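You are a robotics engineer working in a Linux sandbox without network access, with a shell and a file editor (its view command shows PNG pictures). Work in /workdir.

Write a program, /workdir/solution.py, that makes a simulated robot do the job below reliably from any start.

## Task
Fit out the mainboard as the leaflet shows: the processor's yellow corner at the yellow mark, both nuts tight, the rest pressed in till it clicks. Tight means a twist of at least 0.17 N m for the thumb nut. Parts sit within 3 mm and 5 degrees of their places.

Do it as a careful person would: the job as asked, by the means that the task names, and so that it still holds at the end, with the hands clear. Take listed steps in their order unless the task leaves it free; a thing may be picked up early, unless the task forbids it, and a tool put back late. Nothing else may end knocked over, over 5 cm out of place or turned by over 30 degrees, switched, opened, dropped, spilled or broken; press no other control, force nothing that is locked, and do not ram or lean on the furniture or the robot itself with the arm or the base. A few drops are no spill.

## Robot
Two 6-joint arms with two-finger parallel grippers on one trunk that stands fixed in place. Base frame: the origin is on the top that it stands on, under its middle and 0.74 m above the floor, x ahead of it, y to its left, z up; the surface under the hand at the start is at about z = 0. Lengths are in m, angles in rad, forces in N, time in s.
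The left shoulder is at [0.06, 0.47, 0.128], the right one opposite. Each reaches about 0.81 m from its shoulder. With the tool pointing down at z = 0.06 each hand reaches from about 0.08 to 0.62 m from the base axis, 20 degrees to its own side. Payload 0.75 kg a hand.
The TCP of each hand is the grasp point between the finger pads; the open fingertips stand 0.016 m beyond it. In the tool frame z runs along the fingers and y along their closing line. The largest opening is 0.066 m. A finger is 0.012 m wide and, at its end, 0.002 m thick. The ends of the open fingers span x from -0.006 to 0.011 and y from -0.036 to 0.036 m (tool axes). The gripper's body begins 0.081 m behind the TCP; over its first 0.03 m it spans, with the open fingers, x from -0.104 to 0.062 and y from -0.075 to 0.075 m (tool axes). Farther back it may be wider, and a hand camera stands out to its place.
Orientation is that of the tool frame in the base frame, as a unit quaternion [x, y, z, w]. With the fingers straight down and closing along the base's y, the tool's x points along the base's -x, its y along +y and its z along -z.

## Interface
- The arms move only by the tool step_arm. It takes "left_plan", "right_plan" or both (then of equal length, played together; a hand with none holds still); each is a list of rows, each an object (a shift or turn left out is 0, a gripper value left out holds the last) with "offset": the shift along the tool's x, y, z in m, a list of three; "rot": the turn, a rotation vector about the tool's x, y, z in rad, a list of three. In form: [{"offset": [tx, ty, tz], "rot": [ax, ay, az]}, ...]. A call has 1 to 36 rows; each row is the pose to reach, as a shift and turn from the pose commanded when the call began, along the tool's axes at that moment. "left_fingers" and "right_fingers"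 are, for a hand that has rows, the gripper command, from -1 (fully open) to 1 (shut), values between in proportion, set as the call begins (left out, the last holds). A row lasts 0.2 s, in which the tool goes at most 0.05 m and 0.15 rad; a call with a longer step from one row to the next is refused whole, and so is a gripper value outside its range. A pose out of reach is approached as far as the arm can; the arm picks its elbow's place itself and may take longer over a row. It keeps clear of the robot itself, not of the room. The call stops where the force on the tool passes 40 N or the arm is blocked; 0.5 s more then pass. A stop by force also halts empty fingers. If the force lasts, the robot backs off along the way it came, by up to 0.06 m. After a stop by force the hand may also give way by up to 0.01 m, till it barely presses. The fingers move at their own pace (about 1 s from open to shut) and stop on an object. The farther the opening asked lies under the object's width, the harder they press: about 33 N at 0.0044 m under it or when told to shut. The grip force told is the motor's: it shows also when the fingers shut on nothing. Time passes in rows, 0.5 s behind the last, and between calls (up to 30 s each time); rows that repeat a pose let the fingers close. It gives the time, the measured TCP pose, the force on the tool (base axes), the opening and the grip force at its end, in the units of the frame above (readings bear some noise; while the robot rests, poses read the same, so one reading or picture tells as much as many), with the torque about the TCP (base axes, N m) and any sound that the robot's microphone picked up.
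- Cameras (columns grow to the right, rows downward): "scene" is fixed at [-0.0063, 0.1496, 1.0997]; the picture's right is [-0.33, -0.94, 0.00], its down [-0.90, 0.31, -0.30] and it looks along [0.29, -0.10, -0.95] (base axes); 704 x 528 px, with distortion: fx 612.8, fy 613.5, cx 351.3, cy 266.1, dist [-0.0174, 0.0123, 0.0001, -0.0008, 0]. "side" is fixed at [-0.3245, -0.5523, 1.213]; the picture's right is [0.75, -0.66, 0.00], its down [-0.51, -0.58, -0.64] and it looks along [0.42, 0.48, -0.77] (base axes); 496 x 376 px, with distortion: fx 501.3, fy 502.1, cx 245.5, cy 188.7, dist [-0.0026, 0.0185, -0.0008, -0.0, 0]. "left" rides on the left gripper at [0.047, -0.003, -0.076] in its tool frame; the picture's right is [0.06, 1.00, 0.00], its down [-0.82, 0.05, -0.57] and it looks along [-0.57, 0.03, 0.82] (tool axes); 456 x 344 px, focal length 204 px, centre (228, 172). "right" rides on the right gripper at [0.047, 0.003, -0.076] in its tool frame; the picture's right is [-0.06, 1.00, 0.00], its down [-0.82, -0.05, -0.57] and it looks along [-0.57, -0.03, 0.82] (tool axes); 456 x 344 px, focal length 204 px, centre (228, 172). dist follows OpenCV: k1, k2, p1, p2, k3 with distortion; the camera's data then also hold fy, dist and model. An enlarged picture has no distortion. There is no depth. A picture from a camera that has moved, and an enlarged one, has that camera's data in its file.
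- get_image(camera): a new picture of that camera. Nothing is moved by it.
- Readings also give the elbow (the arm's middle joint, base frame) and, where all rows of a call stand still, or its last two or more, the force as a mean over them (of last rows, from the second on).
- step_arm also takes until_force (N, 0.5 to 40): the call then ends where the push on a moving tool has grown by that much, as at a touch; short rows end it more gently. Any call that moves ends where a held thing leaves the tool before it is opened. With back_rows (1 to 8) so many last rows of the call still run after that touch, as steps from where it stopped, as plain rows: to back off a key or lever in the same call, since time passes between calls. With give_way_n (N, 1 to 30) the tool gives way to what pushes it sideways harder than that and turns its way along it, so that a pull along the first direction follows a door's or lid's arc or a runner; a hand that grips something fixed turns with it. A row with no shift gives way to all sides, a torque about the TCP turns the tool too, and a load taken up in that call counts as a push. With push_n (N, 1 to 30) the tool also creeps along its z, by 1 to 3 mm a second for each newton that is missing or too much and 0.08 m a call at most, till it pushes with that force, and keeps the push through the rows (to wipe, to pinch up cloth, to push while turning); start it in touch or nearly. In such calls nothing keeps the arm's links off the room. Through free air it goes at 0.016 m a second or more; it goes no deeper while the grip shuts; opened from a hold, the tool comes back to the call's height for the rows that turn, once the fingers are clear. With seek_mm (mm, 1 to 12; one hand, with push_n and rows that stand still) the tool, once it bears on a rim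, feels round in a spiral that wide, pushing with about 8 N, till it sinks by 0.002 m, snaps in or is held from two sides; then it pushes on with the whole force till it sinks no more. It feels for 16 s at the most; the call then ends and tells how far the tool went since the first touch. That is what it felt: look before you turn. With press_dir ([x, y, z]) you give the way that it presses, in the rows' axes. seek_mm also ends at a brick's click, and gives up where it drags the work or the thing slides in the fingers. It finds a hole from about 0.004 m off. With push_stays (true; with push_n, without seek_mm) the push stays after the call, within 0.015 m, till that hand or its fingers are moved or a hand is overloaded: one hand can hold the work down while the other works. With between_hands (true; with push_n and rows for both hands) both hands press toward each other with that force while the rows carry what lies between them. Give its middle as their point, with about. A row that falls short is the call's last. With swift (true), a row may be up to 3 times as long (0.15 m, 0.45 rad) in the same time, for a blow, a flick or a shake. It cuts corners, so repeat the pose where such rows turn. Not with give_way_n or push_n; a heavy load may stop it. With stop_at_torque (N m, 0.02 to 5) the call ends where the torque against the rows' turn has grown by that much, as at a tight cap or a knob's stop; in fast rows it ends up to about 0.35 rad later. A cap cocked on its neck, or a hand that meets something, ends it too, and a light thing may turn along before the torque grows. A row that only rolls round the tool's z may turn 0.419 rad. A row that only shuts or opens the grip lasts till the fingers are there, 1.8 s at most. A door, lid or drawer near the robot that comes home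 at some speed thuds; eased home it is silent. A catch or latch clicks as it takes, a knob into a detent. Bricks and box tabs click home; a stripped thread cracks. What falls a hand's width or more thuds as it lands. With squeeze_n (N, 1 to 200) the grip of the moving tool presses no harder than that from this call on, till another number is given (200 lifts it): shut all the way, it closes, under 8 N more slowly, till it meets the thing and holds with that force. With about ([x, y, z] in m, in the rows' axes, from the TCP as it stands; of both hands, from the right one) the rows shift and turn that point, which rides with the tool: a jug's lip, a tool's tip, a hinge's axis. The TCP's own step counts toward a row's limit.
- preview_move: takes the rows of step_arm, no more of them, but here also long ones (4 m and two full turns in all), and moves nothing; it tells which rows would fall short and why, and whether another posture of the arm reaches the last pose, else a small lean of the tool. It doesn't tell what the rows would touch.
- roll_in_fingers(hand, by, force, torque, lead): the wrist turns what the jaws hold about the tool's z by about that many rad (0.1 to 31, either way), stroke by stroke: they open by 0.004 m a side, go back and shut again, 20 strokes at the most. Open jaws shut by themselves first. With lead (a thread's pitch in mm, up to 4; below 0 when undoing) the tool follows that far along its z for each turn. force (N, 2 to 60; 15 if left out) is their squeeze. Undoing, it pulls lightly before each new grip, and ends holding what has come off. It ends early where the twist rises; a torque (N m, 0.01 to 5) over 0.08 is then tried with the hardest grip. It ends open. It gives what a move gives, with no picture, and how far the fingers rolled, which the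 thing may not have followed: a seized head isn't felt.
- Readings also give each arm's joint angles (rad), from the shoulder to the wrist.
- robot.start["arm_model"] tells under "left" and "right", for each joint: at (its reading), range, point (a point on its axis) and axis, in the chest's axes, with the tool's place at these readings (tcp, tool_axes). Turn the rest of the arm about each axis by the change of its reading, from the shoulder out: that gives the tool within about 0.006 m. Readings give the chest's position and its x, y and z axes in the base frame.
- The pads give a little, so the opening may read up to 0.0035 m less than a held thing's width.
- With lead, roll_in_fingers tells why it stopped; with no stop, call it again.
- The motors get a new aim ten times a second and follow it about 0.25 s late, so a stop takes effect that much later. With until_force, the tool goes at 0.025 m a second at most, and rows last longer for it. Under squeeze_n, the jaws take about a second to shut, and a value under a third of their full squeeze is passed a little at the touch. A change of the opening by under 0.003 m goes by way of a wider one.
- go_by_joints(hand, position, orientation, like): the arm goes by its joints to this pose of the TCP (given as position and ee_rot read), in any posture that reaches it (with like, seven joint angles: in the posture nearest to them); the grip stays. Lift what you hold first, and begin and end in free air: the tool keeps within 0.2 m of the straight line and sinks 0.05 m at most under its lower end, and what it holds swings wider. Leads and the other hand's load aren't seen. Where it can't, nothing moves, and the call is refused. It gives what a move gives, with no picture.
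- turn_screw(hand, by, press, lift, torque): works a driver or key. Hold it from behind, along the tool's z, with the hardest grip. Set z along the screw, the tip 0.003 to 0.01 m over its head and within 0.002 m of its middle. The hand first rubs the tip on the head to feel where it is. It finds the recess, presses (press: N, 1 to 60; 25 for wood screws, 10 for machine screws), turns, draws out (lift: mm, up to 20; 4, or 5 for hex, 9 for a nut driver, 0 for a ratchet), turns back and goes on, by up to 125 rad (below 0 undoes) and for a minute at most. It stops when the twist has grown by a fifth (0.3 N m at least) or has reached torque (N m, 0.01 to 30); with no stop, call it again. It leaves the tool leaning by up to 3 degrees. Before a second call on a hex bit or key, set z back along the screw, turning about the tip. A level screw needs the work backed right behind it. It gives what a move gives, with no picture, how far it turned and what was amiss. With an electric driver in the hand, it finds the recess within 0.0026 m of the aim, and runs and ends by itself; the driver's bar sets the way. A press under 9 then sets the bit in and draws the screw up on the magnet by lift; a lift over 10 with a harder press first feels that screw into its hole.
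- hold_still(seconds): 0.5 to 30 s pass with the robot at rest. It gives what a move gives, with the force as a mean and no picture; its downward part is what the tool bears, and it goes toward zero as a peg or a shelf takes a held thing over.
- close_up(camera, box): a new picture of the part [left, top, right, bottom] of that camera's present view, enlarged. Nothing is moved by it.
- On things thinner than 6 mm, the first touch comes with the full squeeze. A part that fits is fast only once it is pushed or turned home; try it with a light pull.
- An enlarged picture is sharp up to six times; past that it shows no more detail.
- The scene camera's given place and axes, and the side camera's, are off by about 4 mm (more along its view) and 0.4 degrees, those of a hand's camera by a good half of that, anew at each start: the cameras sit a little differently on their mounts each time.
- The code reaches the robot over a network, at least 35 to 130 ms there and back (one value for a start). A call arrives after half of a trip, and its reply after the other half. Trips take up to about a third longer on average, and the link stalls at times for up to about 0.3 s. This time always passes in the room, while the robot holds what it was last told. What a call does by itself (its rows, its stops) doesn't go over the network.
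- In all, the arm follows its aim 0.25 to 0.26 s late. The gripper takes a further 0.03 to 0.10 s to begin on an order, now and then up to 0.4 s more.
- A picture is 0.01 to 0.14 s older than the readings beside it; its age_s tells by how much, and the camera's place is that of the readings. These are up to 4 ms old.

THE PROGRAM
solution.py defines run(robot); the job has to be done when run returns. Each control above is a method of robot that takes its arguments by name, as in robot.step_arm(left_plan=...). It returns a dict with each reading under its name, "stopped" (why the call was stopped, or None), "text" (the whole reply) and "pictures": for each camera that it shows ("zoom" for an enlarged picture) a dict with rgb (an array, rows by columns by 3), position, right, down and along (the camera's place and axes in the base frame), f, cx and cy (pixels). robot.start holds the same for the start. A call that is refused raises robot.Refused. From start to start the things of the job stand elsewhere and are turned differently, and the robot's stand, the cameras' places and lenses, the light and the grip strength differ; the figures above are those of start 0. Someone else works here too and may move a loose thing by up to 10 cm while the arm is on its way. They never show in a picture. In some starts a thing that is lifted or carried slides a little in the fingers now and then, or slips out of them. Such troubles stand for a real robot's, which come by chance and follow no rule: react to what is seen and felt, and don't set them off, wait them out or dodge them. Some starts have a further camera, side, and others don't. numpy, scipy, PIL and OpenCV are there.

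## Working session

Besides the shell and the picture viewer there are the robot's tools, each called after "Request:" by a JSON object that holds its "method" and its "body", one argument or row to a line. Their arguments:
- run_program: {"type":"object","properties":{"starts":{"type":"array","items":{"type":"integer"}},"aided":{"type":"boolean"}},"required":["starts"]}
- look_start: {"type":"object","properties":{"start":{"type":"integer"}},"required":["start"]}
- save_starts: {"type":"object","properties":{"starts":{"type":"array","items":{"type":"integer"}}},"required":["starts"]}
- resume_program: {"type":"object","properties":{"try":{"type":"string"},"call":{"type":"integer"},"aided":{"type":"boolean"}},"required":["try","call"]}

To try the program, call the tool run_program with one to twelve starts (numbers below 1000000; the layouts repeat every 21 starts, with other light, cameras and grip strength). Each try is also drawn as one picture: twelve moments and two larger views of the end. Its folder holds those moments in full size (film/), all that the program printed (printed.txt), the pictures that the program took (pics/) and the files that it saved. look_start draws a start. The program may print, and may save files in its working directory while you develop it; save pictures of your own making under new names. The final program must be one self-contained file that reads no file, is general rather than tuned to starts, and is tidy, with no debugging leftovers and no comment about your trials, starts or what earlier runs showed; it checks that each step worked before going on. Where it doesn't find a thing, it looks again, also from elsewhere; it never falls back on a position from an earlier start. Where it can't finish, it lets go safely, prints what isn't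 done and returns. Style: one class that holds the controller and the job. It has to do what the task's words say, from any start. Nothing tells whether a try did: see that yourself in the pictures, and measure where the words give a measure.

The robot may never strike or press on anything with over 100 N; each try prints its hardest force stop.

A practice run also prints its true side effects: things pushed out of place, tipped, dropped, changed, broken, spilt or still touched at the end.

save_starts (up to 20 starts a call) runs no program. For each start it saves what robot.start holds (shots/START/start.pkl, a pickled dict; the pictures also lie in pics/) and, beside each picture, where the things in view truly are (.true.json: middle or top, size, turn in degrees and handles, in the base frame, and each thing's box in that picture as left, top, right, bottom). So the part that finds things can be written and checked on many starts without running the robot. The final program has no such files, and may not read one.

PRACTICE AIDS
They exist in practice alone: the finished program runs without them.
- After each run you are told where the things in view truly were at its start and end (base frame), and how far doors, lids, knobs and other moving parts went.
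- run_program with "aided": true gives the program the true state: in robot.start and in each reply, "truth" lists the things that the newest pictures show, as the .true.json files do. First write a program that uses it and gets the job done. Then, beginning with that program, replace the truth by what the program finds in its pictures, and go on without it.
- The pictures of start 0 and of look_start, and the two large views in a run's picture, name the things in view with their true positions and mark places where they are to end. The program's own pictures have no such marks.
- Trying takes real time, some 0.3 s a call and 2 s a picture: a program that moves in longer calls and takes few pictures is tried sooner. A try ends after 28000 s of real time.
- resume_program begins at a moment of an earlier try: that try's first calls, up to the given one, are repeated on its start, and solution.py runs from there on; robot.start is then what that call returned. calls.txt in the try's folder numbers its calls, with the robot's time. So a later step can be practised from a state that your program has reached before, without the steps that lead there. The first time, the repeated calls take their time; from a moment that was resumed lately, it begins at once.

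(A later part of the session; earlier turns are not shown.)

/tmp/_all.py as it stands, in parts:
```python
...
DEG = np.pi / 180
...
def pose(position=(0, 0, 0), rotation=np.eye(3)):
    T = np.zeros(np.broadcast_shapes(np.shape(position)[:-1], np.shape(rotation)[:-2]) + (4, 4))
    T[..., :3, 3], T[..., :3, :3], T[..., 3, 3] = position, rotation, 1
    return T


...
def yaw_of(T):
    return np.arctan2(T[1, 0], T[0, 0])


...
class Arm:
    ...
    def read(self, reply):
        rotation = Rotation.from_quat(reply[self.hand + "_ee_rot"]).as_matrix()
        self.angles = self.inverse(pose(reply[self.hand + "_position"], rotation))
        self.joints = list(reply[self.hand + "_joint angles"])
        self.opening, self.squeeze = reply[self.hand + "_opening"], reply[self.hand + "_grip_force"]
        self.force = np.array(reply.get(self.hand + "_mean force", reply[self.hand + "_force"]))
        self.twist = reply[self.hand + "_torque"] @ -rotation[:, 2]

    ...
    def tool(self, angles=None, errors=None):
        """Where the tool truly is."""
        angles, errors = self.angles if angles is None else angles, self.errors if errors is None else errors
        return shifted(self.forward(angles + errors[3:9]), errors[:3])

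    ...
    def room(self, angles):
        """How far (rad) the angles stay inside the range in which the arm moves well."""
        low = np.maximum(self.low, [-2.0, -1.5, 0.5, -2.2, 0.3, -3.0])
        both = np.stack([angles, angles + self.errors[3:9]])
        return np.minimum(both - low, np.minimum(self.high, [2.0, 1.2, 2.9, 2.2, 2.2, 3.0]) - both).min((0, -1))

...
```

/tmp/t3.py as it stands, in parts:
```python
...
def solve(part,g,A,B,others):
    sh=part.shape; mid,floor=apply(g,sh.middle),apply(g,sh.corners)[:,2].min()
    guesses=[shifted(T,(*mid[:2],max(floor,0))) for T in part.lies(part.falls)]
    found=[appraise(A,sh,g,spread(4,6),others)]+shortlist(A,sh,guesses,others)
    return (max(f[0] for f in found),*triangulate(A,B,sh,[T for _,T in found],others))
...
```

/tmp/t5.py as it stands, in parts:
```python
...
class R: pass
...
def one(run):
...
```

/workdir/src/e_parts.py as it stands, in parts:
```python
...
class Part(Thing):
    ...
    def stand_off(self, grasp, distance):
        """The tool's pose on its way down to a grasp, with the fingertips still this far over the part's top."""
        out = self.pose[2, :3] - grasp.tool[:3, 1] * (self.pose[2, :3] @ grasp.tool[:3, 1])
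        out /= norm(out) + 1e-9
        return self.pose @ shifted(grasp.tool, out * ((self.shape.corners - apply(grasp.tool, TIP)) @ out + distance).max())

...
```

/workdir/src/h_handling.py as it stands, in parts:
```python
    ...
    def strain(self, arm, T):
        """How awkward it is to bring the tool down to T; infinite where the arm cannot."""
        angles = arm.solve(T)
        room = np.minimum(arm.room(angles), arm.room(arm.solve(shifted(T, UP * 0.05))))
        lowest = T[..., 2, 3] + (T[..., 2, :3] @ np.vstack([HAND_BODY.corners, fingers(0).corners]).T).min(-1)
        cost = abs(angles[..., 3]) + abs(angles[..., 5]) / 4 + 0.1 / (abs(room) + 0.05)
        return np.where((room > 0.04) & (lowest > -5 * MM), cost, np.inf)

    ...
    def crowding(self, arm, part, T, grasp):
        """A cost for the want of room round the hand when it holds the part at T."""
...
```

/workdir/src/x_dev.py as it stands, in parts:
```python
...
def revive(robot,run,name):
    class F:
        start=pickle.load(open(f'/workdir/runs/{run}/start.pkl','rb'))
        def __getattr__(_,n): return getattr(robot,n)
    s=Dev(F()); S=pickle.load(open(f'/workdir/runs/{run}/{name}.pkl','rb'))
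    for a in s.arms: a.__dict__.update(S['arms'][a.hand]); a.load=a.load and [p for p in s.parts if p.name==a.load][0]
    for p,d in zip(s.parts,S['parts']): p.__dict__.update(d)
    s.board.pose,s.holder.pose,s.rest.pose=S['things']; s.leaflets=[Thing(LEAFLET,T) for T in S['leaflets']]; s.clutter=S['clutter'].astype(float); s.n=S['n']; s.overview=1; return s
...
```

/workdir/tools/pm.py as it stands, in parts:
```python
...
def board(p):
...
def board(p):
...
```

```bash
cd /workdir && cat src/d_arm.py src/f_motion.py
```

```text
# ---------------------------------------------------------------- arms

class Arm:
    """The kinematics of one arm, and what has been learnt of the errors in its readings.

    Angles are those that the readings imply. The errors are a shift of the base (3), offsets of the
    joints (6) and a step of the camera on its mount (6); they are fitted to sightings of the board.
    """

    DOUBT = np.r_[15 * MM, 15 * MM, 7 * MM, 0.035, 0.012, 0.012, 0.08, 0.04, 0.04, [2.7 * MM] * 3, [0.3 * DEG] * 3]
    NOISE = np.diag([0.6 * MM] * 3 + [0.15 * DEG] * 3) ** 2
    PLAY = np.array([0.005, 0.0095, 0.0055, 0.001, 0.001, 0.004])
    SAG = np.array([[-7, -2, -4, -12, -8, -10], [7, 32, 24, 12, 8, 10]]) * 1e-3
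    STIFFNESS = np.array([60, 250, 240, 42, 60, 20])

    def __init__(self, hand, start):
        self.hand, model = hand, start["arm_model"][hand]
        T, points, limits = pose(start["chest position"]), [], []
        for at, span, point, axis in zip(*(np.array(model[key]) for key in ("at", "range", "point", "axis"))):
            if span[1] > span[0]:
                points.append(apply(T, point))
                limits.append(np.sort(span * np.sign(np.sum(T[:3, :3] @ axis))))
                T = T @ pose(point, turn(-at * axis / norm(axis))) @ pose(-point)
        self.shoulder, self.upper = points[1], (points[2] - points[1]) * (1, 0, 1)
        self.forearm, self.palm = norm(points[4] - points[2]), norm(apply(T, model["tcp"]) - points[4])
        self.low, self.high = np.array(limits).T
        self.errors, self.covariance, self.sightings = np.zeros(15), np.diag(self.DOUBT ** 2), []
        self.read(start)
        self.lens = View(start["pictures"][hand])
        self.mount = inv(self.forward(self.angles)) @ self.lens.pose
        self.sag = self.SAG.mean(0)
        self.aim = self.angles - self.sag
        self.load, self.grasp, self.jolted, self.calibrated = None, None, False, False

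    def read(self, reply):
        rotation = Rotation.from_quat(reply[self.hand + "_ee_rot"]).as_matrix()
        self.angles = self.inverse(pose(reply[self.hand + "_position"], rotation))
        self.joints = list(reply[self.hand + "_joint angles"])
        self.opening, self.squeeze = reply[self.hand + "_opening"], reply[self.hand + "_grip_force"]
        self.force = np.array(reply.get(self.hand + "_mean force", reply[self.hand + "_force"]))
        self.twist = reply[self.hand + "_torque"] @ -rotation[:, 2]

    def elbow(self, angles):
        return self.shoulder + Rotation.from_euler("ZY", angles[..., :2]).as_matrix() @ self.upper

    def forward(self, angles):
        forearm = Rotation.from_euler("ZY", np.stack([angles[..., 0], angles[..., 1] + angles[..., 2]], -1))
        rotation = (forearm * Rotation.from_euler("ZYZ", angles[..., 3:])).as_matrix()
        return pose(self.elbow(angles) + self.forearm * forearm.apply(UP) + self.palm * rotation[..., 2], rotation)

    def inverse(self, T):
        """The angles with the elbow up and the wrist bent forward; out of reach, the elbow passes its limit."""
        wrist = T[..., :3, 3] - self.palm * T[..., :3, 2] - self.shoulder
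        upper, lean, length = norm(self.upper), np.arctan2(self.upper[0], self.upper[2]), norm(wrist)
        bend = np.arccos(np.clip((length ** 2 - upper ** 2 - self.forearm ** 2) / (2 * upper * self.forearm), -1, 1))
        waist = np.arctan2(wrist[..., 1], wrist[..., 0])
        pitch = (np.arctan2(norm(wrist[..., :2]), wrist[..., 2])
                 - np.arctan2(self.forearm * np.sin(bend), upper + self.forearm * np.cos(bend)))
        forearm = Rotation.from_euler("ZY", np.stack([waist, pitch + bend], -1)).as_matrix()
        R = np.swapaxes(forearm, -1, -2) @ T[..., :3, :3]
        return np.stack([waist, pitch - lean, bend + lean, np.arctan2(R[..., 1, 2], R[..., 0, 2]),
                         np.arccos(np.clip(R[..., 2, 2], -1, 1)), np.arctan2(R[..., 2, 1], -R[..., 2, 0])], -1)

    def tool(self, angles=None, errors=None):
        """Where the tool truly is."""
        angles, errors = self.angles if angles is None else angles, self.errors if errors is None else errors
        return shifted(self.forward(angles + errors[3:9]), errors[:3])

    def body(self):
        """The arm's links and hand as (shape, pose) pairs."""
        tool = self.tool()
        joints = [self.shoulder, self.elbow(self.angles), apply(tool, -self.palm * UP)]
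        return ([(LINK, pose(a, swing(UP, b - a))) for a, b in zip(joints, joints[1:])]
                + [(HAND_BODY, tool), (fingers(self.opening, 3), tool)])

    def camera(self, angles=None, errors=None):
        errors = self.errors if errors is None else errors
        return self.tool(angles, errors) @ nudged(self.mount, errors[9:])

    def view(self):
        self.lens.pose = self.camera()
        return self.lens

    def solve(self, T):
        """The angles that bring the tool truly to T."""
        return self.inverse(shifted(T, -self.errors[:3])) - self.errors[3:9]

    def straight(self, start, goal):
        """The angles along a straight way of the tool."""
        step = gap(goal, start)
        return self.solve(nudged(start, np.linspace(0, step, 2 + int(norm(step[:3]) / 0.01 + norm(step[3:]) / 0.05))[1:]))

    def rising(self, T, height):
        """The angles on the way straight up from T to this height, as far as the arm goes."""
        path = self.solve(shifted(T, UP * np.arange(0, max(height - T[2, 3], 1e-6), 0.01)[:, None]))
        return path[:1 + np.cumprod(self.room(path[1:]) > 0.03).sum()] if len(path) > 1 else path

    def aims(self, path, wrench):
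        """The commands for a list of angles: each joint is led by its play and by what it yields to the wrench."""
        recent = path[1:] - path[np.maximum(np.arange(1, len(path)) - 3, 0)]
        return path[1:] - self.sag + self.PLAY * np.clip(recent / 0.002, -1, 1) + self.give(wrench)

    def give(self, wrench):
        """How far the commands must lead the joints for the tool to push with this wrench."""
        return wrench @ gap(self.forward(self.angles + 1e-6 * np.eye(6)), self.forward(self.angles)).T / 1e-6 / self.STIFFNESS

    def room(self, angles):
        """How far (rad) the angles stay inside the range in which the arm moves well."""
        low = np.maximum(self.low, [-2.0, -1.5, 0.5, -2.2, 0.3, -3.0])
        both = np.stack([angles, angles + self.errors[3:9]])
        return np.minimum(both - low, np.minimum(self.high, [2.0, 1.2, 2.9, 2.2, 2.2, 3.0]) - both).min((0, -1))

    def fouls_base(self, angles, opening):
        """Whether the hand would come nearer to the arm's own base than the robot lets it."""
        points = apply(self.forward(angles), hand_skin(opening, 15))
        allowed = np.interp(points[:, 2], (0.02, 0.05, 0.1, 0.2, 0.25), (0.127, 0.119, 0.103, 0.103, 0.05))
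        return np.any(norm(points[:, :2] - self.shoulder[:2]) < allowed)

    def slopes(self, angles):
        here = self.camera(angles)
        return np.stack([gap(self.camera(angles, self.errors + 1e-6 * e), here) for e in np.eye(15)], -1) / 1e-6

    def camera_doubt(self, angles):
        slopes = self.slopes(angles)
        return slopes @ self.covariance @ np.swapaxes(slopes, -1, -2) + self.NOISE

    def learn(self, angles, camera, covariance):
        """Takes in that the camera was found at this pose, and fits the errors anew."""
        self.sightings.append((angles, camera, np.linalg.inv(covariance + self.NOISE)))
        angles, cameras, firmness = map(np.array, zip(*self.sightings))
        for step in range(4):
            miss, slopes = gap(cameras, self.camera(angles)), self.slopes(angles)
            weight = 1 / (1 + (step > 1) * np.einsum("ni,nij,nj->n", miss, firmness, miss) / 20)
            pull = np.einsum("n,nik,nij->nkj", weight, slopes, firmness)
            self.covariance = np.linalg.inv(np.diag(self.DOUBT ** -2.0) + (pull @ slopes).sum(0))
            self.errors = self.errors + self.covariance @ (np.einsum("nkj,nj->k", pull, miss)
                                                           - self.errors / self.DOUBT ** 2)


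# ---------------------------------------------------------------- the job

class Trouble(Exception):
    """A step did not work out."""


class Job:
    """Controls the robot and fits out the mainboard."""

    def __init__(self, robot):
        self.robot = robot
        self.arms = self.left, self.right = Arm("left", robot.start), Arm("right", robot.start)
        self.tints = {name: tint_of(picture["rgb"]) for name, picture in robot.start["pictures"].items()}
        self.board, self.holder, self.rest, self.parts = Thing(BOARD), Thing(HOLDER), Thing(REST), kit()
        self.cooler = self.parts[1]
        self.fixtures = [Thing(POLE, np.eye(4))] + [Thing(ARM_BASE, flat_pose(*arm.shoulder[:2])) for arm in self.arms]
        self.leaflets, self.overview, self.first_sight, self.laid_out = [], None, None, []
        self.clutter = np.ones(Chart.grid(Chart.CELL).shape[:2])
        self.clicks, self.setbacks, self.random = 0, 0, np.random.RandomState(0)

    # ------------------------------------------------------------ moving

    def call(self, control, **arguments):
        """Uses one of the robot's controls and takes in its readings and sounds."""
        try:
            reply = getattr(self.robot, control)(**arguments)
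        except self.robot.Refused as refusal:
            raise Trouble(f"the robot refused a call ({refusal})") from None
        for arm in self.arms:
            if arm.hand + "_position" in reply:
                arm.read(reply)
        sounds = " ".join(line for line in reply["text"].splitlines() if "heard" in line)
        self.clicks += "snap" in sounds or "click" in sounds
        if "pop" in sounds:
            for part in self.parts:
                part.fast = part.fast and not part.force
        return reply

    def send(self, arm, aims, opening=None, **options):
        """One call that commands these angles, row by row."""
        steps = gap(inv(arm.forward(arm.aim)) @ arm.forward(np.array(aims)), np.eye(4))
        options[arm.hand + "_plan"] = [{"offset": list(step[:3]), "rot": list(step[3:])} for step in steps]
        if opening is not None:
            options[arm.hand + "_fingers"] = float(np.clip(1 - 2 * opening / WIDEST, -1, 1))
        reply = self.call("step_arm", **options)
        arm.aim = aims[-1]
        return reply

    def play(self, arm, aims, **options):
        """Commands any number of rows. Returns why the arm stopped short, if it did."""
        aims = list(np.linspace(arm.aim, aims[0], 2 + int(abs(aims[0] - arm.aim).max() / 0.025))[1:-1]) + list(aims)
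        for first in range(0, len(aims), 36):
            reply = self.send(arm, aims[first:first + 36], **options)
            stopped = reply["stopped"] or ("out of reach" in reply["text"] and "out of reach")
            if stopped:
                arm.aim = arm.angles
                return stopped
        return None

    def follow(self, arm, path, pace=1.0, rest=1, wrench=None, **options):
        """Runs through a list of angles, in free air or pushing with a wrench. Returns why it stopped short, if so."""
        path = np.vstack([arm.angles, path])
        steps = gap(arm.forward(path[1:]), arm.forward(path[:-1]))
        length = np.r_[0, np.cumsum(np.maximum(norm(steps[:, :3]) / 0.034, norm(steps[:, 3:]) / 0.11) + 1e-6)]
        marks = np.linspace(0, length[-1], 2 + int(length[-1] / pace))
        path = np.stack([np.interp(marks, length, joint) for joint in path.T], 1)
        aims = list(arm.aims(path, np.zeros(6) if wrench is None else wrench))
        stopped = self.play(arm, aims + aims[-1:] * (rest + (length[-1] > 1)), **options)
        if wrench is None and not stopped:
            arm.sag = np.clip(arm.sag + (arm.angles - path[-1]) * np.clip(length[-1] / 3, 0.4, 0.9), *arm.SAG)
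        return stopped

    def line(self, arm, goal, pace=1.0, **options):
        return self.follow(arm, arm.straight(arm.tool(), goal), pace, **options)

    def push(self, arm, goal, force, sway):
        """Leans on the goal with a downward force (N), which sways once round an ellipse to overcome friction."""
        aim = arm.aims(np.array([arm.angles, arm.solve(goal)]), np.zeros(6))[0]
        angles = np.arange(6) * np.pi / 3
        forces = np.vstack([np.c_[np.sin(angles), np.cos(angles)] @ sway, np.zeros((2, 3))]) - force * UP
        return self.play(arm, aim + arm.give(np.c_[forces, np.cross(goal[:3, :3] @ TIP, forces)]))

    def ease(self, arm):
        """Stops pushing."""
        self.follow(arm, [arm.angles], wrench=np.zeros(6))

    def settle(self, arm, goal, within=0.7 * MM, tries=3):
        """Corrects in free air till the fingertips are at their goal."""
        for _ in range(tries):
            miss = gap(goal @ pose(TIP), arm.tool() @ pose(TIP))
            if norm(miss[:3]) < within and norm(miss[3:]) < within / (60 * MM):
                break
            self.line(arm, goal)

    def grip(self, arm, opening, **options):
        rows = 2 + int(abs(opening - arm.opening) / (12 * MM))
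        return self.send(arm, [arm.aim] * rows, opening, **options)

    def route(self, arm, goal, opening=None):
        """A clear way to the goal: straight up, over in an arch and straight down. At worst, the way up is taken on trust."""
        share = np.linspace(0, 1, 32)[1:-1, None]
        arches = (0, 0), (0.12, 0), (0.25, 0.15), (0.4, 0.35), (0.45, 0.15), (0.7, 0.6), (0.8, 0.3), (0, -0.25)
        demands = (0.03, False), (0.012, False), (0.012, True)
        for (margin, trusting), (lean, bend), height in itertools.product(demands, arches, (0, 0.11, 0.15, 0.2)):
            up, down = (arm.rising(T, height) for T in (arm.tool(), goal))
            over = up[-1] + (down[-1] - up[-1]) * share
            over += np.sin(np.pi * share) ** 0.7 * (0, -lean, bend, 0, lean - bend, 0)
            over[:, 4] = np.minimum(over[:, 4], 2.1 + abs(np.cos(np.pi * share[:, 0])))
            path = np.vstack([up, over, down[::-1]])
            if self.is_clear(arm, path[(len(up) - 1) * trusting:], opening, margin):
                return path
        raise Trouble("no clear way for the arm")

    def travel(self, arm, goal, opening=None):
        if self.follow(arm, self.route(arm, goal, opening), opening=opening):
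            raise Trouble("the arm was stopped on its way")

    def park(self, arm, swung=0.75):
        """Takes the hand out of the way of the work and of the scene camera."""
        goal = flat_pose(*arm.shoulder[:2], 0.3, swung * np.sign(arm.shoulder[1])) @ pose(X * 0.19, turn(Y * np.pi))
        if norm(gap(goal, arm.tool())[:3]) > 0.05:
            self.travel(arm, goal)
            self.anchor(arm)

    def anchor(self, arm):
        """Commands the pose that is on record outright; all other commands count from the one before."""
        T = arm.forward(arm.aim)
        with contextlib.suppress(Trouble):
            if self.call("go_by_joints", hand=arm.hand, position=list(T[:3, 3]), like=arm.joints,
                         orientation=list(Rotation.from_matrix(T[:3, :3]).as_quat()))["stopped"]:
                arm.aim = arm.angles

    def employ(self, arm):
        """Makes ready to work with one arm alone."""
        self.park(self.right if arm is self.left else self.left)
        if not arm.calibrated:
            self.calibrate(arm)

    # ------------------------------------------------------------ keeping clear

    def things(self, *without):
        held = (self.left.load, self.right.load)
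        return [thing for thing in [self.board, self.holder, self.rest] + self.fixtures + self.leaflets + self.parts
                if thing.pose is not None and thing not in without + held]

    def scenery(self, *without):
        """All that may hide or lie behind a thing in a picture, as (shape, pose) pairs."""
        return ([(thing.shape, thing.pose) for thing in self.things(*without)]
                + [(arm.load.shape, arm.tool() @ arm.grasp) for arm in self.arms if arm.load and arm.load not in without])

    def clearance(self, points, limit, *without):
        """How far the points keep from the table and all that is on it, up to a limit."""
        return self.distance(points, min(limit, points[:, 2].min()), *without)

    def distance(self, points, limit, *without):
        """How far the points keep from the known things and from other clutter, up to a limit."""
        cells = np.clip((points[:, :2] - Chart.AREA[0]) // Chart.CELL, 0, np.array(self.clutter.shape) - 1).astype(int)
        aside = np.hypot(self.clutter[cells[:, 0], cells[:, 1]], np.maximum(points[:, 2] - 0.04, 0)) - 2 * MM
        limit = min(limit, aside.min())
        low, high = points.min(0), points.max(0)
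        for thing in self.things(*without):
            middle = apply(thing.pose, thing.shape.middle)
            if norm(np.clip(middle, low, high) - middle) < norm(thing.shape.high - thing.shape.middle) + limit:
                limit = thing.shape.distance(apply(inv(thing.pose), points), limit)
        return limit

    def is_clear(self, arm, path, opening, margin):
        """Whether the hand and its load keep the margin from everything, or at least come no closer than at the ends."""
        if arm.room(path).min() < min(0, arm.room(path[0])):
            return False
        opening = max(arm.opening, opening or 0)
        if not arm.fouls_base(path[0], opening) and any(arm.fouls_base(angles, opening) for angles in path[1:-1:2]):
            return False
        points = hand_skin(opening, 15)
        if arm.load:
            points = np.vstack([points, apply(arm.grasp, arm.load.skin)])
        tools = arm.tool(path)
        ends = [self.clearance(apply(tools[k], points), margin) - 2 * MM for k in (0, -1)]
        for T in tools[1:-1]:
            wanted = min(margin, *(end + 0.4 * norm(T[:2, 3] - tools[k][:2, 3]) for end, k in zip(ends, (0, -1))))
            if self.clearance(apply(T, points), wanted) < wanted:
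                return False
        return True
```

```bash
cd /workdir && sed -n 1,12p /tmp/t5.py | cut -c1-260; cat > /tmp/u1.py <<'E'
exec(open('/tmp/t5.py').read().split("def one(")[0])
for nm in ('first_memory_module0','second_memory_module1','second_memory_module5'):
    s=revive(R(),'041_start47',nm); p=s.parts[6 if 'first' in nm else 7]
    print(nm,'pose',p.pose[:3,3]*1e3,'yaw',yaw_of(p.pose)/DEG,'board',yaw_of(s.board.pose)/DEG,'goal',yaw_of(s.board.pose@p.seats[0])/DEG, 'errors',s.left.errors*1e3)
    goal=s.board.pose@p.seats[0]; a=s.left
    for g in p.grasps[:30]:
        A=a.solve(p.pose@g.tool); B=a.solve(goal@g.tool)
        print(g.tool[:3,2],g.tool[1,1],A,'%.2f %.2f'%(a.room(A),a.room(a.solve(p.stand_off(g,0.035)))),'%.1f'%s.strain(a,p.pose@g.tool),B,'%.2f %.1f'%(a.room(B),s.strain(a,goal@g.tool)), '%.1f %.1f'%(s.crowding(a,p,p.pose,g),s.crowding(a,p,goal,g)))
    if 'second' in nm: break
E
OMP_NUM_THREADS=1 python3 /tmp/u1.py | head -70
```

```text
import sys,pickle,glob,os; sys.path.insert(0,'/workdir')
from solution import *
os.chdir('/tmp')
class R: pass
class Done(Exception): pass
def tilt(T): return '%.0f'%(np.arccos(np.clip(T[2,2],-1,1))/DEG)
def plan(s,p):
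    steps=[]; s.log=lambda *a:None; s.employ=lambda a:None; s.find=lambda p:None; s.setbacks=1; p.upset=True
    s.travel=s.line=s.settle=s.check_hold=s.grip=s.park=lambda *a,**k:None
    def take(arm,part,g,*a):
        steps.append('%s(lean %.0f clear %.1f)'%(arm.hand[0],np.arccos(-(part.pose@g.tool)[2,2])/DEG,s.elbow_room(part,part.pose@g.tool,g.width)[1]/MM))
    s.take=take; s.take_over=lambda *a:steps.append('over')
first_memory_module0 pose [386.92 -23.2   10.01] yaw 9.652311000851759 board -77.55456670752156 goal 12.445433292478432 errors [ 14.82   4.85   0.4    1.34  -4.81   5.52 -42.21  -7.77 -15.93  -0.74  -2.92  -0.13   1.41  -2.11   0.26]
[ 0.67  0.   -0.74] 1.0 [-1.25  0.85  1.03  0.81  1.25 -1.66] 0.35 0.41 1.5 [-1.09  0.44  1.75  0.95  0.97 -1.84] 0.66 1.6 0.0 0.0
[ 0.67  0.   -0.74] -1.0 [-1.26  0.85  1.04  0.82  1.25  1.47] 0.35 0.41 1.4 [-1.1   0.44  1.76  0.95  0.97  1.29] 0.66 1.4 0.0 0.0
[ 0.59  0.   -0.81] 1.0 [-1.22  0.84  0.99  0.7   1.26 -1.57] 0.36 0.40 1.3 [-1.05  0.42  1.72  0.81  0.95 -1.7 ] 0.65 1.4 0.0 0.0
[ 0.59  0.   -0.81] -1.0 [-1.23  0.84  1.    0.7   1.26  1.56] 0.36 0.41 1.3 [-1.06  0.43  1.72  0.81  0.95  1.44] 0.64 1.3 0.0 0.0
[ 0.5   0.   -0.87] 1.0 [-1.19  0.85  0.95  0.58  1.28 -1.48] 0.35 0.35 1.2 [-1.01  0.42  1.67  0.66  0.96 -1.55] 0.65 1.2 0.0 0.0
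[ 0.5   0.   -0.87] -1.0 [-1.19  0.85  0.95  0.58  1.28  1.65] 0.35 0.36 1.2 [-1.02  0.42  1.68  0.66  0.96  1.58] 0.65 1.2 0.0 0.0
[ 0.41  0.   -0.91] 1.0 [-1.15  0.86  0.89  0.46  1.32 -1.4 ] 0.34 0.27 1.1 [-0.97  0.43  1.63  0.51  0.98 -1.41] 0.68 1.0 0.0 0.0
[ 0.41  0.   -0.91] -1.0 [-1.16  0.86  0.9   0.46  1.31  1.74] 0.34 0.28 1.2 [-0.97  0.42  1.64  0.52  0.98  1.72] 0.67 1.1 0.0 0.0
[ 0.31  0.   -0.95] 1.0 [-1.12  0.88  0.82  0.35  1.37 -1.32] 0.32 0.18 1.1 [-0.92  0.44  1.58  0.38  1.02 -1.29] 0.72 0.8 0.0 0.0
[ 0.31  0.   -0.95] -1.0 [-1.12  0.88  0.83  0.35  1.36  1.81] 0.32 0.19 1.2 [-0.93  0.44  1.58  0.38  1.02  1.85] 0.71 1.0 0.0 0.0
[ 0.21  0.   -0.98] 1.0 [-1.08  0.92  0.73  0.24  1.44 -1.25] 0.23 0.05 1.5 [-0.88  0.46  1.52  0.25  1.08 -1.17] 0.74 0.7 0.0 0.0
[ 0.21  0.   -0.98] -1.0 [-1.09  0.91  0.75  0.24  1.43  1.88] 0.25 0.08 1.5 [-0.89  0.46  1.53  0.26  1.08  1.96] 0.74 0.9 0.0 0.0
[ 0.1   0.   -0.99] 1.0 [-1.04  0.97  0.62  0.14  1.52 -1.2 ] 0.12 -0.15 inf [-0.84  0.49  1.46  0.14  1.15 -1.08] 0.71 0.5 0.0 0.0
[ 0.1   0.   -0.99] -1.0 [-1.05  0.96  0.64  0.14  1.51  1.94] 0.14 -0.11 inf [-0.84  0.48  1.47  0.14  1.15  2.06] 0.72 0.8 0.0 0.0
[ 0.  0. -1.] 1.0 [-1.01  1.05  0.47  0.04  1.64 -1.16] -0.03 -0.31 inf [-0.8   0.53  1.39  0.04  1.23 -1.  ] 0.67 0.4 0.0 0.0
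[ 0.  0. -1.] -1.0 [-1.01  1.03  0.5   0.04  1.62  1.98] -0.00 -0.31 inf [-0.8   0.52  1.4   0.04  1.22  2.14] 0.68 0.7 0.0 0.0
[-0.1   0.   -0.99] 1.0 [-0.97  1.19  0.19 -0.06  1.81 -1.15] -0.31 -0.31 inf [-0.76  0.57  1.33 -0.05  1.32 -0.93] 0.63 0.4 0.0 0.0
[-0.1   0.   -0.99] -1.0 [-0.98  1.19  0.19 -0.06  1.81  1.99] -0.31 -0.31 inf [-0.76  0.56  1.34 -0.05  1.31  2.2 ] 0.64 0.7 0.0 0.0
[-0.21  0.   -0.98] 1.0 [-0.94  1.2   0.19 -0.15  1.85 -1.14] -0.31 -0.31 inf [-0.72  0.62  1.25 -0.13  1.41 -0.88] 0.58 0.5 0.0 0.0
[-0.21  0.   -0.98] -1.0 [-0.95  1.2   0.19 -0.15  1.85  2.  ] -0.31 -0.31 inf [-0.73  0.61  1.26 -0.13  1.4   2.25] 0.59 0.8 0.0 0.0
[-0.31  0.   -0.95] 1.0 [-0.91  1.21  0.19 -0.25  1.89 -1.13] -0.31 -0.31 inf [-0.69  0.67  1.17 -0.2   1.5  -0.85] 0.53 0.6 0.0 0.0
[-0.31  0.   -0.95] -1.0 [-0.91  1.21  0.19 -0.25  1.89  2.01] -0.31 -0.31 inf [-0.69  0.66  1.19 -0.21  1.5   2.29] 0.54 0.9 0.0 0.0
[-0.41  0.   -0.91] 1.0 [-0.88  1.23  0.19 -0.34  1.93 -1.13] -0.31 -0.31 inf [-0.66  0.73  1.09 -0.28  1.6  -0.82] 0.47 0.7 0.0 0.0
[-0.41  0.   -0.91] -1.0 [-0.88  1.22  0.19 -0.34  1.93  2.01] -0.31 -0.31 inf [-0.66  0.72  1.11 -0.28  1.6   2.32] 0.48 1.0 0.0 0.0
[-0.5   0.   -0.87] 1.0 [-0.85  1.24  0.19 -0.44  1.97 -1.13] -0.31 -0.31 inf [-0.63  0.8   1.01 -0.34  1.7  -0.81] 0.40 0.8 0.0 0.0
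[-0.5   0.   -0.87] -1.0 [-0.86  1.24  0.19 -0.44  1.97  2.01] -0.31 -0.31 inf [-0.63  0.79  1.02 -0.35  1.7   2.33] 0.41 1.2 0.0 0.0
[-0.59  0.   -0.81] 1.0 [-0.83  1.26  0.19 -0.53  2.   -1.14] -0.31 -0.31 inf [-0.6   0.87  0.92 -0.41  1.8  -0.81] 0.33 0.9 0.0 0.0
[-0.59  0.   -0.81] -1.0 [-0.83  1.26  0.19 -0.53  2.    2.  ] -0.31 -0.31 inf [-0.61  0.86  0.93 -0.42  1.8   2.33] 0.34 1.3 0.0 0.0
[-0.67  0.   -0.74] 1.0 [-0.81  1.29  0.19 -0.62  2.04 -1.15] -0.31 -0.31 inf [-0.58  0.95  0.82 -0.49  1.9  -0.82] 0.25 1.1 3.0 inf
[-0.67  0.   -0.74] -1.0 [-0.81  1.28  0.19 -0.63  2.04  1.99] -0.31 -0.31 inf [-0.59  0.93  0.83 -0.49  1.9   2.32] 0.27 1.5 0.0 0.0
second_memory_module1 pose [391.24 -58.17   8.41] yaw 10.329431280085027 board -77.55456670752156 goal 12.445433292478432 errors [ 14.37   4.77   0.76   2.34  -4.44   5.19 -42.56  -8.41 -15.3   -0.86  -2.98  -0.05   1.28  -2.33   0.28]
[ 0.67  0.   -0.74] 1.0 [-1.27  1.08  0.59  0.79  1.44 -1.52] 0.09 -0.10 inf [-1.11  0.52  1.61  0.92  1.02 -1.79] 0.68 1.5 0.0 0.2
[ 0.67  0.   -0.74] -1.0 [-1.28  1.08  0.6   0.79  1.44  1.61] 0.10 -0.07 inf [-1.11  0.52  1.62  0.92  1.02  1.34] 0.68 1.4 0.0 0.5
[ 0.59  0.   -0.81] 1.0 [-1.24  1.1   0.51  0.68  1.48 -1.44] 0.01 -0.31 inf [-1.07  0.51  1.58  0.78  1.01 -1.66] 0.69 1.3 0.0 0.0
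[ 0.59  0.   -0.81] -1.0 [-1.25  1.09  0.53  0.68  1.48  1.69] 0.03 -0.31 inf [-1.08  0.51  1.58  0.78  1.01  1.47] 0.69 1.3 0.0 0.1
[ 0.5   0.   -0.87] 1.0 [-1.21  1.14  0.38  0.57  1.55 -1.36] -0.12 -0.31 inf [-1.03  0.5   1.53  0.64  1.02 -1.53] 0.70 1.2 0.0 0.0
[ 0.5   0.   -0.87] -1.0 [-1.22  1.13  0.41  0.57  1.54  1.77] -0.09 -0.31 inf [-1.04  0.5   1.54  0.64  1.02  1.6 ] 0.70 1.2 0.0 0.0
[ 0.41  0.   -0.91] 1.0 [-1.18  1.22  0.19  0.47  1.66 -1.28] -0.31 -0.31 inf [-0.99  0.51  1.49  0.5   1.04 -1.41] 0.69 1.0 0.0 0.0
[ 0.41  0.   -0.91] -1.0 [-1.18  1.22  0.19  0.47  1.66  1.85] -0.31 -0.31 inf [-1.    0.51  1.49  0.5   1.04  1.73] 0.69 1.1 0.0 0.0
[ 0.31  0.   -0.95] 1.0 [-1.14  1.21  0.19  0.37  1.69 -1.26] -0.31 -0.31 inf [-0.95  0.52  1.43  0.37  1.09 -1.29] 0.68 0.8 0.0 0.0
[ 0.31  0.   -0.95] -1.0 [-1.15  1.21  0.19  0.37  1.69  1.88] -0.31 -0.31 inf [-0.96  0.52  1.44  0.37  1.08  1.84] 0.68 1.0 0.0 0.0
[ 0.21  0.   -0.98] 1.0 [-1.11  1.2   0.19  0.26  1.72 -1.23] -0.31 -0.31 inf [-0.91  0.55  1.37  0.25  1.15 -1.19] 0.65 0.7 0.0 0.0
[ 0.21  0.   -0.98] -1.0 [-1.12  1.2   0.19  0.26  1.72  1.9 ] -0.31 -0.31 inf [-0.91  0.54  1.38  0.25  1.14  1.95] 0.66 0.9 0.0 0.0
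[ 0.1   0.   -0.99] 1.0 [-1.08  1.2   0.19  0.16  1.75 -1.22] -0.31 -0.31 inf [-0.87  0.58  1.31  0.14  1.22 -1.1 ] 0.62 0.6 0.0 0.0
[ 0.1   0.   -0.99] -1.0 [-1.08  1.2   0.19  0.16  1.75  1.92] -0.31 -0.31 inf [-0.87  0.57  1.32  0.14  1.21  2.03] 0.63 0.8 0.0 0.0
[ 0.  0. -1.] 1.0 [-1.04  1.2   0.19  0.06  1.78 -1.2 ] -0.31 -0.31 inf [-0.83  0.61  1.24  0.04  1.29 -1.03] 0.59 0.5 0.0 0.0
[ 0.  0. -1.] -1.0 [-1.05  1.2   0.19  0.06  1.78  1.94] -0.31 -0.31 inf [-0.83  0.61  1.25  0.04  1.29  2.11] 0.59 0.7 0.0 0.0
[-0.1   0.   -0.99] 1.0 [-1.01  1.2   0.19 -0.04  1.82 -1.19] -0.31 -0.31 inf [-0.79  0.66  1.16 -0.05  1.38 -0.97] 0.54 0.5 0.0 0.0
[-0.1   0.   -0.99] -1.0 [-1.01  1.2   0.19 -0.04  1.82  1.95] -0.31 -0.31 inf [-0.8   0.65  1.18 -0.05  1.38  2.17] 0.55 0.8 0.0 0.0
[-0.21  0.   -0.98] 1.0 [-0.98  1.21  0.19 -0.13  1.85 -1.18] -0.31 -0.31 inf [-0.76  0.71  1.08 -0.13  1.48 -0.93] 0.49 0.6 0.0 0.0
[-0.21  0.   -0.98] -1.0 [-0.98  1.21  0.19 -0.13  1.85  1.96] -0.31 -0.31 inf [-0.76  0.7   1.1  -0.13  1.47  2.21] 0.50 0.9 0.0 0.0
[-0.31  0.   -0.95] 1.0 [-0.95  1.22  0.19 -0.23  1.89 -1.18] -0.31 -0.31 inf [-0.72  0.77  1.   -0.21  1.57 -0.9 ] 0.43 0.7 0.0 0.0
[-0.31  0.   -0.95] -1.0 [-0.95  1.22  0.19 -0.23  1.89  1.96] -0.31 -0.31 inf [-0.73  0.76  1.01 -0.21  1.57  2.24] 0.44 1.0 0.0 0.0
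[-0.41  0.   -0.91] 1.0 [-0.92  1.23  0.19 -0.33  1.92 -1.18] -0.31 -0.31 inf [-0.69  0.84  0.9  -0.29  1.68 -0.88] 0.36 0.8 0.0 0.0
[-0.41  0.   -0.91] -1.0 [-0.92  1.23  0.19 -0.33  1.92  1.96] -0.31 -0.31 inf [-0.7   0.83  0.91 -0.29  1.67  2.26] 0.37 1.1 0.0 0.0
[-0.5   0.   -0.87] 1.0 [-0.89  1.25  0.19 -0.42  1.96 -1.18] -0.31 -0.31 inf [-0.67  0.91  0.79 -0.36  1.78 -0.88] 0.29 1.1 0.0 0.0
[-0.5   0.   -0.87] -1.0 [-0.89  1.25  0.19 -0.42  1.96  1.96] -0.31 -0.31 inf [-0.67  0.9   0.81 -0.36  1.77  2.26] 0.30 1.4 0.0 0.0
[-0.59  0.   -0.81] 1.0 [-0.86  1.27  0.19 -0.52  1.99 -1.19] -0.31 -0.31 inf [-0.64  1.    0.67 -0.44  1.89 -0.89] 0.17 inf 0.0 7.0
[-0.59  0.   -0.81] -1.0 [-0.87  1.27  0.19 -0.52  1.99  1.95] -0.31 -0.31 inf [-0.64  0.98  0.69 -0.44  1.88  2.25] 0.19 inf 0.0 0.0
[-0.67  0.   -0.74] 1.0 [-0.84  1.29  0.19 -0.61  2.02 -1.2 ] -0.31 -0.31 inf [-0.62  1.11  0.5  -0.53  2.01 -0.94] 0.00 inf inf inf
[-0.67  0.   -0.74] -1.0 [-0.85  1.29  0.19 -0.62  2.02  1.94] -0.31 -0.31 inf [-0.62  1.09  0.53 -0.53  2.    2.21] 0.03 inf 0.0 0.1
```

```bash
cd /workdir && awk '/^\[598 /,/^\[860 /' runs/041_start47/log.txt | grep -v "board score\|fit .* held" | cut -c1-150 | head -130
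```

```text
[598 1000.5] fit 106 seated network card score 0.42 count 258
[598 1000.5] SEATED network card 0.42 [ 0.21  0.32 -0.01  1.22 -0.32  0.04]
[598 1000.5] ===== sound card 0 real 1527
[600 1004.9] fit 107 inspect sound card score 0.85 count 212
[600 1004.9]   merits [0.81 0.74 0.57 0.51 0.32 0.27 0.15 0.11] [-0.37  0.87 -2.65  1.71  1.15 -0.01]
[602 1013.9] TAKE right sound card tip [-32.  -5.  25.] z [ 0.1  -0.99  0.  ] cost 3.3 open 66 clear 8.0 low 1.0
[605 1023.8] fit 108 sound card score 0.73 count 331
[607 1025.8] fit 109 sound card score 0.73 count 275
[610 1029.7] at grasp [ 0.69  0.18  2.08 -0.28 -0.13 -0.17] [ 1.1  6.3 -1.5]
[611 1032.2] gripped 0.049 31.4 width 0.05
[615 1042.9]   firm 0.81 loose 0.82 wild 0.82 [-0.25  0.17 -0.35  0.07 -0.03 -0.28]
[615 1042.9] TAKE left sound card tip [ 0.  0. 27.] z [ 0.  0. -1.] cost 1.8 open 24 clear 5.8 low 128.2
[618 1053.5] fit 111 sound card score 0.93 count 159
[620 1055.6] fit 112 sound card score 0.90 count 159
[623 1059.7] at grasp [-0.14  0.38  0.08  0.06  0.01 -0.05] [-1.2  0.6 -1.2]
[624 1061.2] gripped 0.0081 32.1 width 0.008
[631 1077.6]   firm 0.64 loose 0.68 wild 0.68 [ 1.87 -0.73 -1.99  1.01  1.21 -0.31]
[635 1081.3]   firm 0.58 loose 0.58 wild 0.53 [ 0.03  0.13 -0.05 -0.14  0.01 -0.06]
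[637 1084.2] touch [-0.19  0.21  6.39  0.37 -0.25 -0.05] [-0.2  0.9  8.1]
[638 1086.4]   bear 5.0 [-0.23  0.15  6.33 -0.07  0.12 -0.14] [-1.8  1.3  8.8]
[639 1088.7]   bear 11.0 [-0.29 -0.09  6.32  0.05 -0.22  0.11] [ 0.8 -2.  11.5]
[640 1091.1]   bear 17.0 [-0.28 -0.05  6.13 -0.08  0.12 -0.06] [-3.1  3.7 18.2]
[641 1093.4]   bear 23.0 [-0.12 -0.23  6.12  0.05 -0.22  0.04] [ 2.8 -2.3 22.1]
[642 1094.7] RETRY
[646 1097.4]   firm 0.66 loose 0.65 wild 0.68 [-0.38  0.25  0.61 -0.4  -0.27  0.01]
[652 1102.9]   firm 0.60 loose 0.59 wild 0.59 [ 0.01  0.18 -0.45 -0.2   0.06 -0.05]
[655 1107.1] touch [ 0.72 -0.55  6.29 -0.06 -0.24 -0.19] [-0.5  0.4  7. ]
[656 1109.4]   bear 5.0 [ 0.65 -0.57  5.89 -0.13  0.01  0.2 ] [-1.1  1.   5.5]
[657 1111.6]   bear 11.0 [ 0.76 -0.44  5.78  0.02 -0.17  0.05] [ 0.6 -0.3 14.5]
[658 1113.9]   bear 17.0 [ 0.93 -0.43  5.79 -0.05 -0.08 -0.11] [-0.3  1.3 18.1]
[659 1116.1]   bear 23.0 [ 0.66 -0.64  5.58 -0.04  0.09  0.29] [ 0.9  1.3 27.6]
[660 1117.4] RETRY
[664 1120.1]   firm 0.66 loose 0.67 wild 0.69 [ 0.69 -0.39 -0.64  0.45  0.34  0.26]
[670 1125.5]   firm 0.56 loose 0.54 wild 0.54 [ 0.01  0.42 -0.14 -0.52  0.02 -0.22]
[675 1132.2] touch [ 1.7   0.13  6.71 -0.08 -0.25  0.02] [-0.4 -0.9  6.1]
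[678 1135.8] touch [ 0.68  0.25  6.79  0.08 -0.26  0.19] [-0.8 -1.3  9.2]
[679 1138.0]   bear 5.0 [ 1.66  0.29  6.81 -0.12  0.16  0.01] [-1.3  2.6  7.6]
[680 1140.2]   bear 11.0 [-0.08 -0.55  6.5  -0.11  0.16  0.02] [-0.2 -0.4 12.3]
[681 1142.5]   bear 17.0 [-0.09 -0.58  6.49  0.01 -0.17  0.12] [-0.5  0.  15.5]
[682 1144.7]   bear 23.0 [-0.24 -0.54  6.39 -0.04  0.08 -0.05] [-2.1  3.8 23.1]
[683 1146.0] RETRY
[687 1149.0]   firm 0.59 loose 0.58 wild 0.59 [-0.14  0.13  0.12 -0.19 -0.04 -0.05]
[692 1153.3]   firm 0.59 loose 0.60 wild 0.62 [-0.   -0.32 -0.1   0.42 -0.   -0.02]
[697 1159.6] touch [ 0.02 -0.16  6.53 -0.02  0.08 -0.07] [-0.7  0.2  9.6]
[698 1161.9]   bear 5.0 [-0.76 -0.08  6.53 -0.03  0.08  0.18] [-0.4 -0.8  7.6]
[699 1164.1]   bear 11.0 [-0.75 -0.23  6.45 -0.19 -0.07 -0.14] [-1.5  0.2 12.1]
[700 1166.4]   bear 17.0 [-0.7  -0.14  6.24 -0.12  0.01  0.26] [-0.5  0.9 18.8]
[701 1168.6]   bear 23.0 [-0.77 -0.42  6.14 -0.11  0.01  0.1 ] [ 0.9 -1.3 27.8]
[702 1169.8] RETRY
[706 1172.6]   firm 0.64 loose 0.65 wild 0.65 [-0.63  0.38  1.15 -0.45 -0.45 -0.05]
[711 1177.0]   firm 0.63 loose 0.65 wild 0.65 [ 0.   -0.42 -0.48  0.59  0.07  0.02]
[716 1183.2] touch [ 1.26 -0.23  6.22  0.03 -0.13 -0.05] [ 0.2 -0.4  7.5]
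[719 1186.7] touch [-0.36 -0.58  5.72  0.03 -0.13  0.05] [-0.8 -0.6  8.7]
[720 1188.9]   bear 5.0 [-0.35 -0.62  5.63 -0.11  0.05  0.04] [-3.2  3.7  7.6]
[721 1191.2]   bear 11.0 [-0.41 -0.65  5.62 -0.04 -0.04  0.21] [-0.8  1.  10.6]
[722 1193.5]   bear 17.0 [-0.41 -0.63  5.52 -0.04 -0.04 -0.04] [-1.9  2.9 22.3]
[723 1195.7]   bear 23.0 [-0.47 -0.7   5.43 -0.12  0.05  0.2 ] [-0.2  0.9 27.2]
[724 1197.0] RETRY
[728 1199.7]   firm 0.61 loose 0.61 wild 0.62 [ 0.34  0.36 -0.41 -0.57  0.21  0.1 ]
[734 1205.7]   firm 0.61 loose 0.61 wild 0.64 [ 0.04 -0.41  0.03  0.59  0.03 -0.07]
[738 1211.0] touch [ 0.6  -0.49  5.99 -0.   -0.    0.09] [-0.2  1.2  7.2]
[739 1213.3]   bear 5.0 [ 2.65 -0.25  5.88  0.14 -0.18 -0.07] [-0.9  0.9  7.1]
[740 1215.5]   bear 11.0 [ 2.53 -0.17  5.69 -0.06  0.25  0.08] [-2.5  4.3 15.4]
[741 1217.8]   bear 17.0 [ 2.4  -0.32  5.69  0.06 -0.26 -0.22] [ 0.5 -1.7 15.8]
[742 1220.1]   bear 23.0 [ 2.19 -0.36  5.5  -0.07  0.08  0.09] [-2.3  4.  22.4]
[743 1221.3] RETRY
[747 1224.1]   firm 0.62 loose 0.61 wild 0.61 [ 0.33  0.5  -0.62 -0.7   0.18  0.15]
[751 1227.3]   firm 0.60 loose 0.60 wild 0.61 [ 0.04 -0.51 -0.14  0.59  0.01 -0.04]
[756 1233.6] touch [ 1.84 -0.28  6.66 -0.22 -0.38  0.02] [-1.1  0.2  5.8]
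[759 1237.1] touch [ 0.28 -0.45  6.44 -0.12 -0.14  0.18] [-0.8 -0.4 10.8]
[760 1239.4]   bear 5.0 [-1.09 -0.44  6.43 -0.03 -0.07  0.11] [-0.8  3.1  8.9]
[761 1241.6]   bear 11.0 [-0.68 -0.42  6.13 -0.03 -0.07  0.02] [-1.3  1.7 14.5]
[762 1243.9]   bear 17.0 [-0.68 -0.42  6.03 -0.03 -0.07  0.11] [-0.4 -0.1 23.8]
[763 1246.1]   bear 23.0 [-0.71 -0.44  5.94 -0.11 -0.14  0.02] [-2.6  3.6 27.3]
[764 1247.4] RETRY
[765 1248.9] TROUBLE it does not go in
[771 1260.2] ===== sound card 1 real 2043
[773 1264.7] fit 141 above sound card score 0.09 count 0
[773 1264.7]    above 0.09 0.05 0.05 0.05 0.04 0.04 0.04 0.03 0.03 mid [141.63 160.67  26.36] tilt 6
[782 1274.6] spot 39 0.46 0.43 [383.57 169.58] -77.48840028181365
[782 1274.6] spot 6 0.59 0.58 [361.78 -57.82] -80.10615022916947
[782 1274.6] suspects 0.46 [158. 157.  10.] 0.46 [158. 157.  10.]
[784 1306.8] fit 142 above sound card score 0.41 count 0
[784 1306.8]    above 0.37 0.41 0.41 0.38 0.28 0.19 0.11 0.09 0.08 mid [158.6  157.35   6.56] tilt 89
[786 1317.3] fit 143 aside sound card score 0.48 count 0
[786 1317.3]    aside 0.48 mid [158.24 157.83   5.52] tilt 90
[788 1327.4] TAKE right sound card tip [32.  5. 25.] z [-0.1   0.99  0.  ] cost 6.8 open 62 clear 6.0 low -1.6
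[790 1335.3] fit 144 sound card score 0.66 count 321
[792 1337.2] fit 145 sound card score 0.66 count 314
[798 1344.2] at grasp [-0.77 -0.39 -1.37 -0.11  0.09  0.02] [ 0.1 -4.8  0.4]
[799 1346.5] gripped 0.049 31.6 width 0.05
[802 1354.0]   firm 0.68 loose 0.68 wild 0.68 [-0.07  1.37 -0.06 -0.22 -0.02 -0.04]
[802 1354.0] TAKE left sound card tip [ 0.  0. 27.] z [ 0.1   0.   -0.99] cost 1.9 open 20 clear 4.3 low 130.4
[804 1360.9] fit 147 sound card score 0.72 count 140
[806 1362.6] fit 148 sound card score 0.69 count 156
[812 1370.1] at grasp [-0.44 -0.22  1.56 -0.2   0.08 -0.01] [ 0.  -0.9 -3.7]
[813 1371.6] gripped 0.0077 31.8 width 0.008
[821 1390.2]   firm 0.71 loose 0.71 wild 0.71 [-0.2  -0.32  0.81  0.21  0.11  0.32]
[825 1393.9]   firm 0.70 loose 0.71 wild 0.71 [-0.01  0.05  0.08  0.05  0.01 -0.16]
[828 1398.5] touch [ 1.4  -0.56  5.39 -0.14 -0.07 -0.02] [-0.4 -0.9  4. ]
[831 1402.0] touch [ 0.91  0.36  5.78  0.1  -0.17 -0.  ] [-1.2 -0.7  5.6]
[834 1405.6] touch [ 0.27  0.07  5.47  0.17 -0.26  0.01] [-0.7 -2.2  6.3]
[835 1407.8]   bear 5.0 [ 0.22  0.2   4.78 -0.11  0.09 -0.1 ] [-3.4  3.5  7.7]
[836 1410.1]   bear 11.0 [ 0.39  0.11  4.38  0.03 -0.08  0.  ] [ 0.7 -1.9 12.9]
[837 1412.4]   bear 17.0 [-0.26 -0.19  2.87 -0.17  0.35 -0.01] [-0.9  3.2 19.9]
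[838 1414.7]   bear 23.0 [-0.38 -0.4   1.91 -0.06 -0.31  0.02] [ 2.8 -3.3 18.4]
[845 1422.7] fit 154 seated sound card score 0.68 count 234
[845 1422.7] SEATED sound card 0.68 [ 0.22 -0.56  2.17 -0.79 -1.37  0.02]
[853 1436.9]   thumbs 8.5 [ 0.82 -1.04  2.31 -0.16 -0.15  0.33] [-1.88  1.94  9.99]
[854 1439.1]   reply step_arm None | heard: snap
[854 1439.1]   thumbs 17.0 [ 2.08 -0.68  1.06 -0.32  0.17  0.34] [ 0.04 -1.55 18.6 ]
[859 1443.3] fit 157 seated sound card score 0.73 count 246
[859 1443.3] SEATED sound card 0.73 [ 0.42 -0.38  0.68 -1.6  -0.44 -0.17]
[859 1443.3] ===== heat sink 0 real 2303
[861 1449.4] fit 158 inspect heat sink score 0.58 count 319
[861 1449.4]   merits [0.53 0.35 0.21 0.16] [ 1.3  -0.19  0.04 -0.02 -0.    0.2 ]
[861 1449.4] TAKE left heat sink tip [ 9.   0.  11.5] z [ 0.  0. -1.] cost 1.0 open 44 clear 8.0 low 11.4
[863 1458.3] fit 159 heat sink score 0.67 count 860
[865 1460.5] fit 160 heat sink score 0.73 count 874
[866 1462.2] at grasp [ 0.37  0.04 -0.57  0.    0.2   0.41] [ 1.4 -0.2  2.9]
[867 1464.0] gripped 0.0267 31.7 width 0.027899999999999998
[871 1471.2]   firm 0.60 loose 0.60 wild 0.60 [ 0.93 -0.63 -0.86  0.02  0.15 -0.16]
[877 1476.6]   firm 0.54 loose 0.54 wild 0.53 [ 0.03  0.06 -0.09 -0.09 -0.    0.02]
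[879 1480.2] touch [-0.56 -0.12  2.23 -0.1   0.42  0.2 ] [ 0.1 -0.1  7.2]
[880 1482.4]   bear 5 [-0.56 -0.07  2.14  0.07 -0.16 -0.4 ] [-3.8  5.8  7.6]
[881 1484.6]   reply step_arm None | heard: snap
[881 1484.6]   bear 11 [ 0.13 -0.06  0.46  0.16 -0.1   0.03] [ 2.4 -3.2  7.9]
[888 1491.7] fit 166 seated heat sink score 0.55 count 861
[888 1491.7] SEATED heat sink 0.55 [ 0.33 -0.    0.62 -0.1  -0.22 -0.07]
[888 1491.7] ===== boot stick 0 real 2371
```

```bash
cd /workdir && awk '/^\[570 /,/^\[646 /' runs/041_start45/log.txt | grep -v "board score\|fit .* held" | cut -c1-150 | head -70; grep -n "MEMORY\s*=\|def card\|NETWORK_CARD\s*=\|SOUND_CARD\s*=" -A8 src/b_models.py | head -70
```

```text
52:MEMORY = Shape([block(0, 0, 132.8, 6.8, 6.3, 36, "red"), slab(-61.2, -47.2, -3.5, 3.5, 10, 36.1, "white"),
53-                block(0, 0, 128, 1.3, 0, 6.3, "gold")]
54-               + [block(20.25 + 7.03 * k, 0, 2.1, 7.2, 27.7, 36.2, "black") for k in range(6)])
55-STICK = Shape([block(0, 0, 17.8, 7.8, 12, 47, "yellow"), block(0, 0, 12, 4.5, 0, 12, "metal")])
56-
57-
58:def card_shape(board, shroud, port):
59-    return Shape([slab(-46, 46, -0.6, 0.6, 6, 50, board), slab(-27.9, 43.9, -4, 4, 6.3, 47.9, shroud),
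60-                  slab(-47.2, -46, -8, 8, 8, 56, "metal"), slab(-46, -30, -5.9, 5.9, 20.1, 36, port),
61-                  slab(-40, -8.4, -0.6, 0.6, 0, 6, "gold"), slab(-5.4, 40, -0.6, 0.6, 0, 6, "gold")])
62-
63-
64:NETWORK_CARD, SOUND_CARD = card_shape("moss", "green", "metal"), card_shape("purple", "purple", "black")
65-
66-ARM_BASE = Shape([disc(0, 0, 108, 0, 22, "hidden"), disc(0, 0, 85, 22, 175, "hidden")])
67-LINK = Shape([disc(0, 0, 48, -40, 340, "hidden")])
68-POLE = Shape([disc(0, 0, 48, 0, 30, "hidden"), disc(0, 0, 20, 30, 500, "hidden")])
69-LEAFLET = Shape([taper(block(0, 0, 193, 420, 0, 0, "hidden"), block(42, 0, 8, 420, 270, 270, "hidden"))])
70-
71-# Places on a leaflet's face (sideways and up the sheet) that are printed on, and that are blank.
72-PRINTED = ([(100 * a + u, 42 + w) for a in SIDES for u, w in ((0, 0), (22, 0), (-22, 0), (0, 20), (0, -18))]
```

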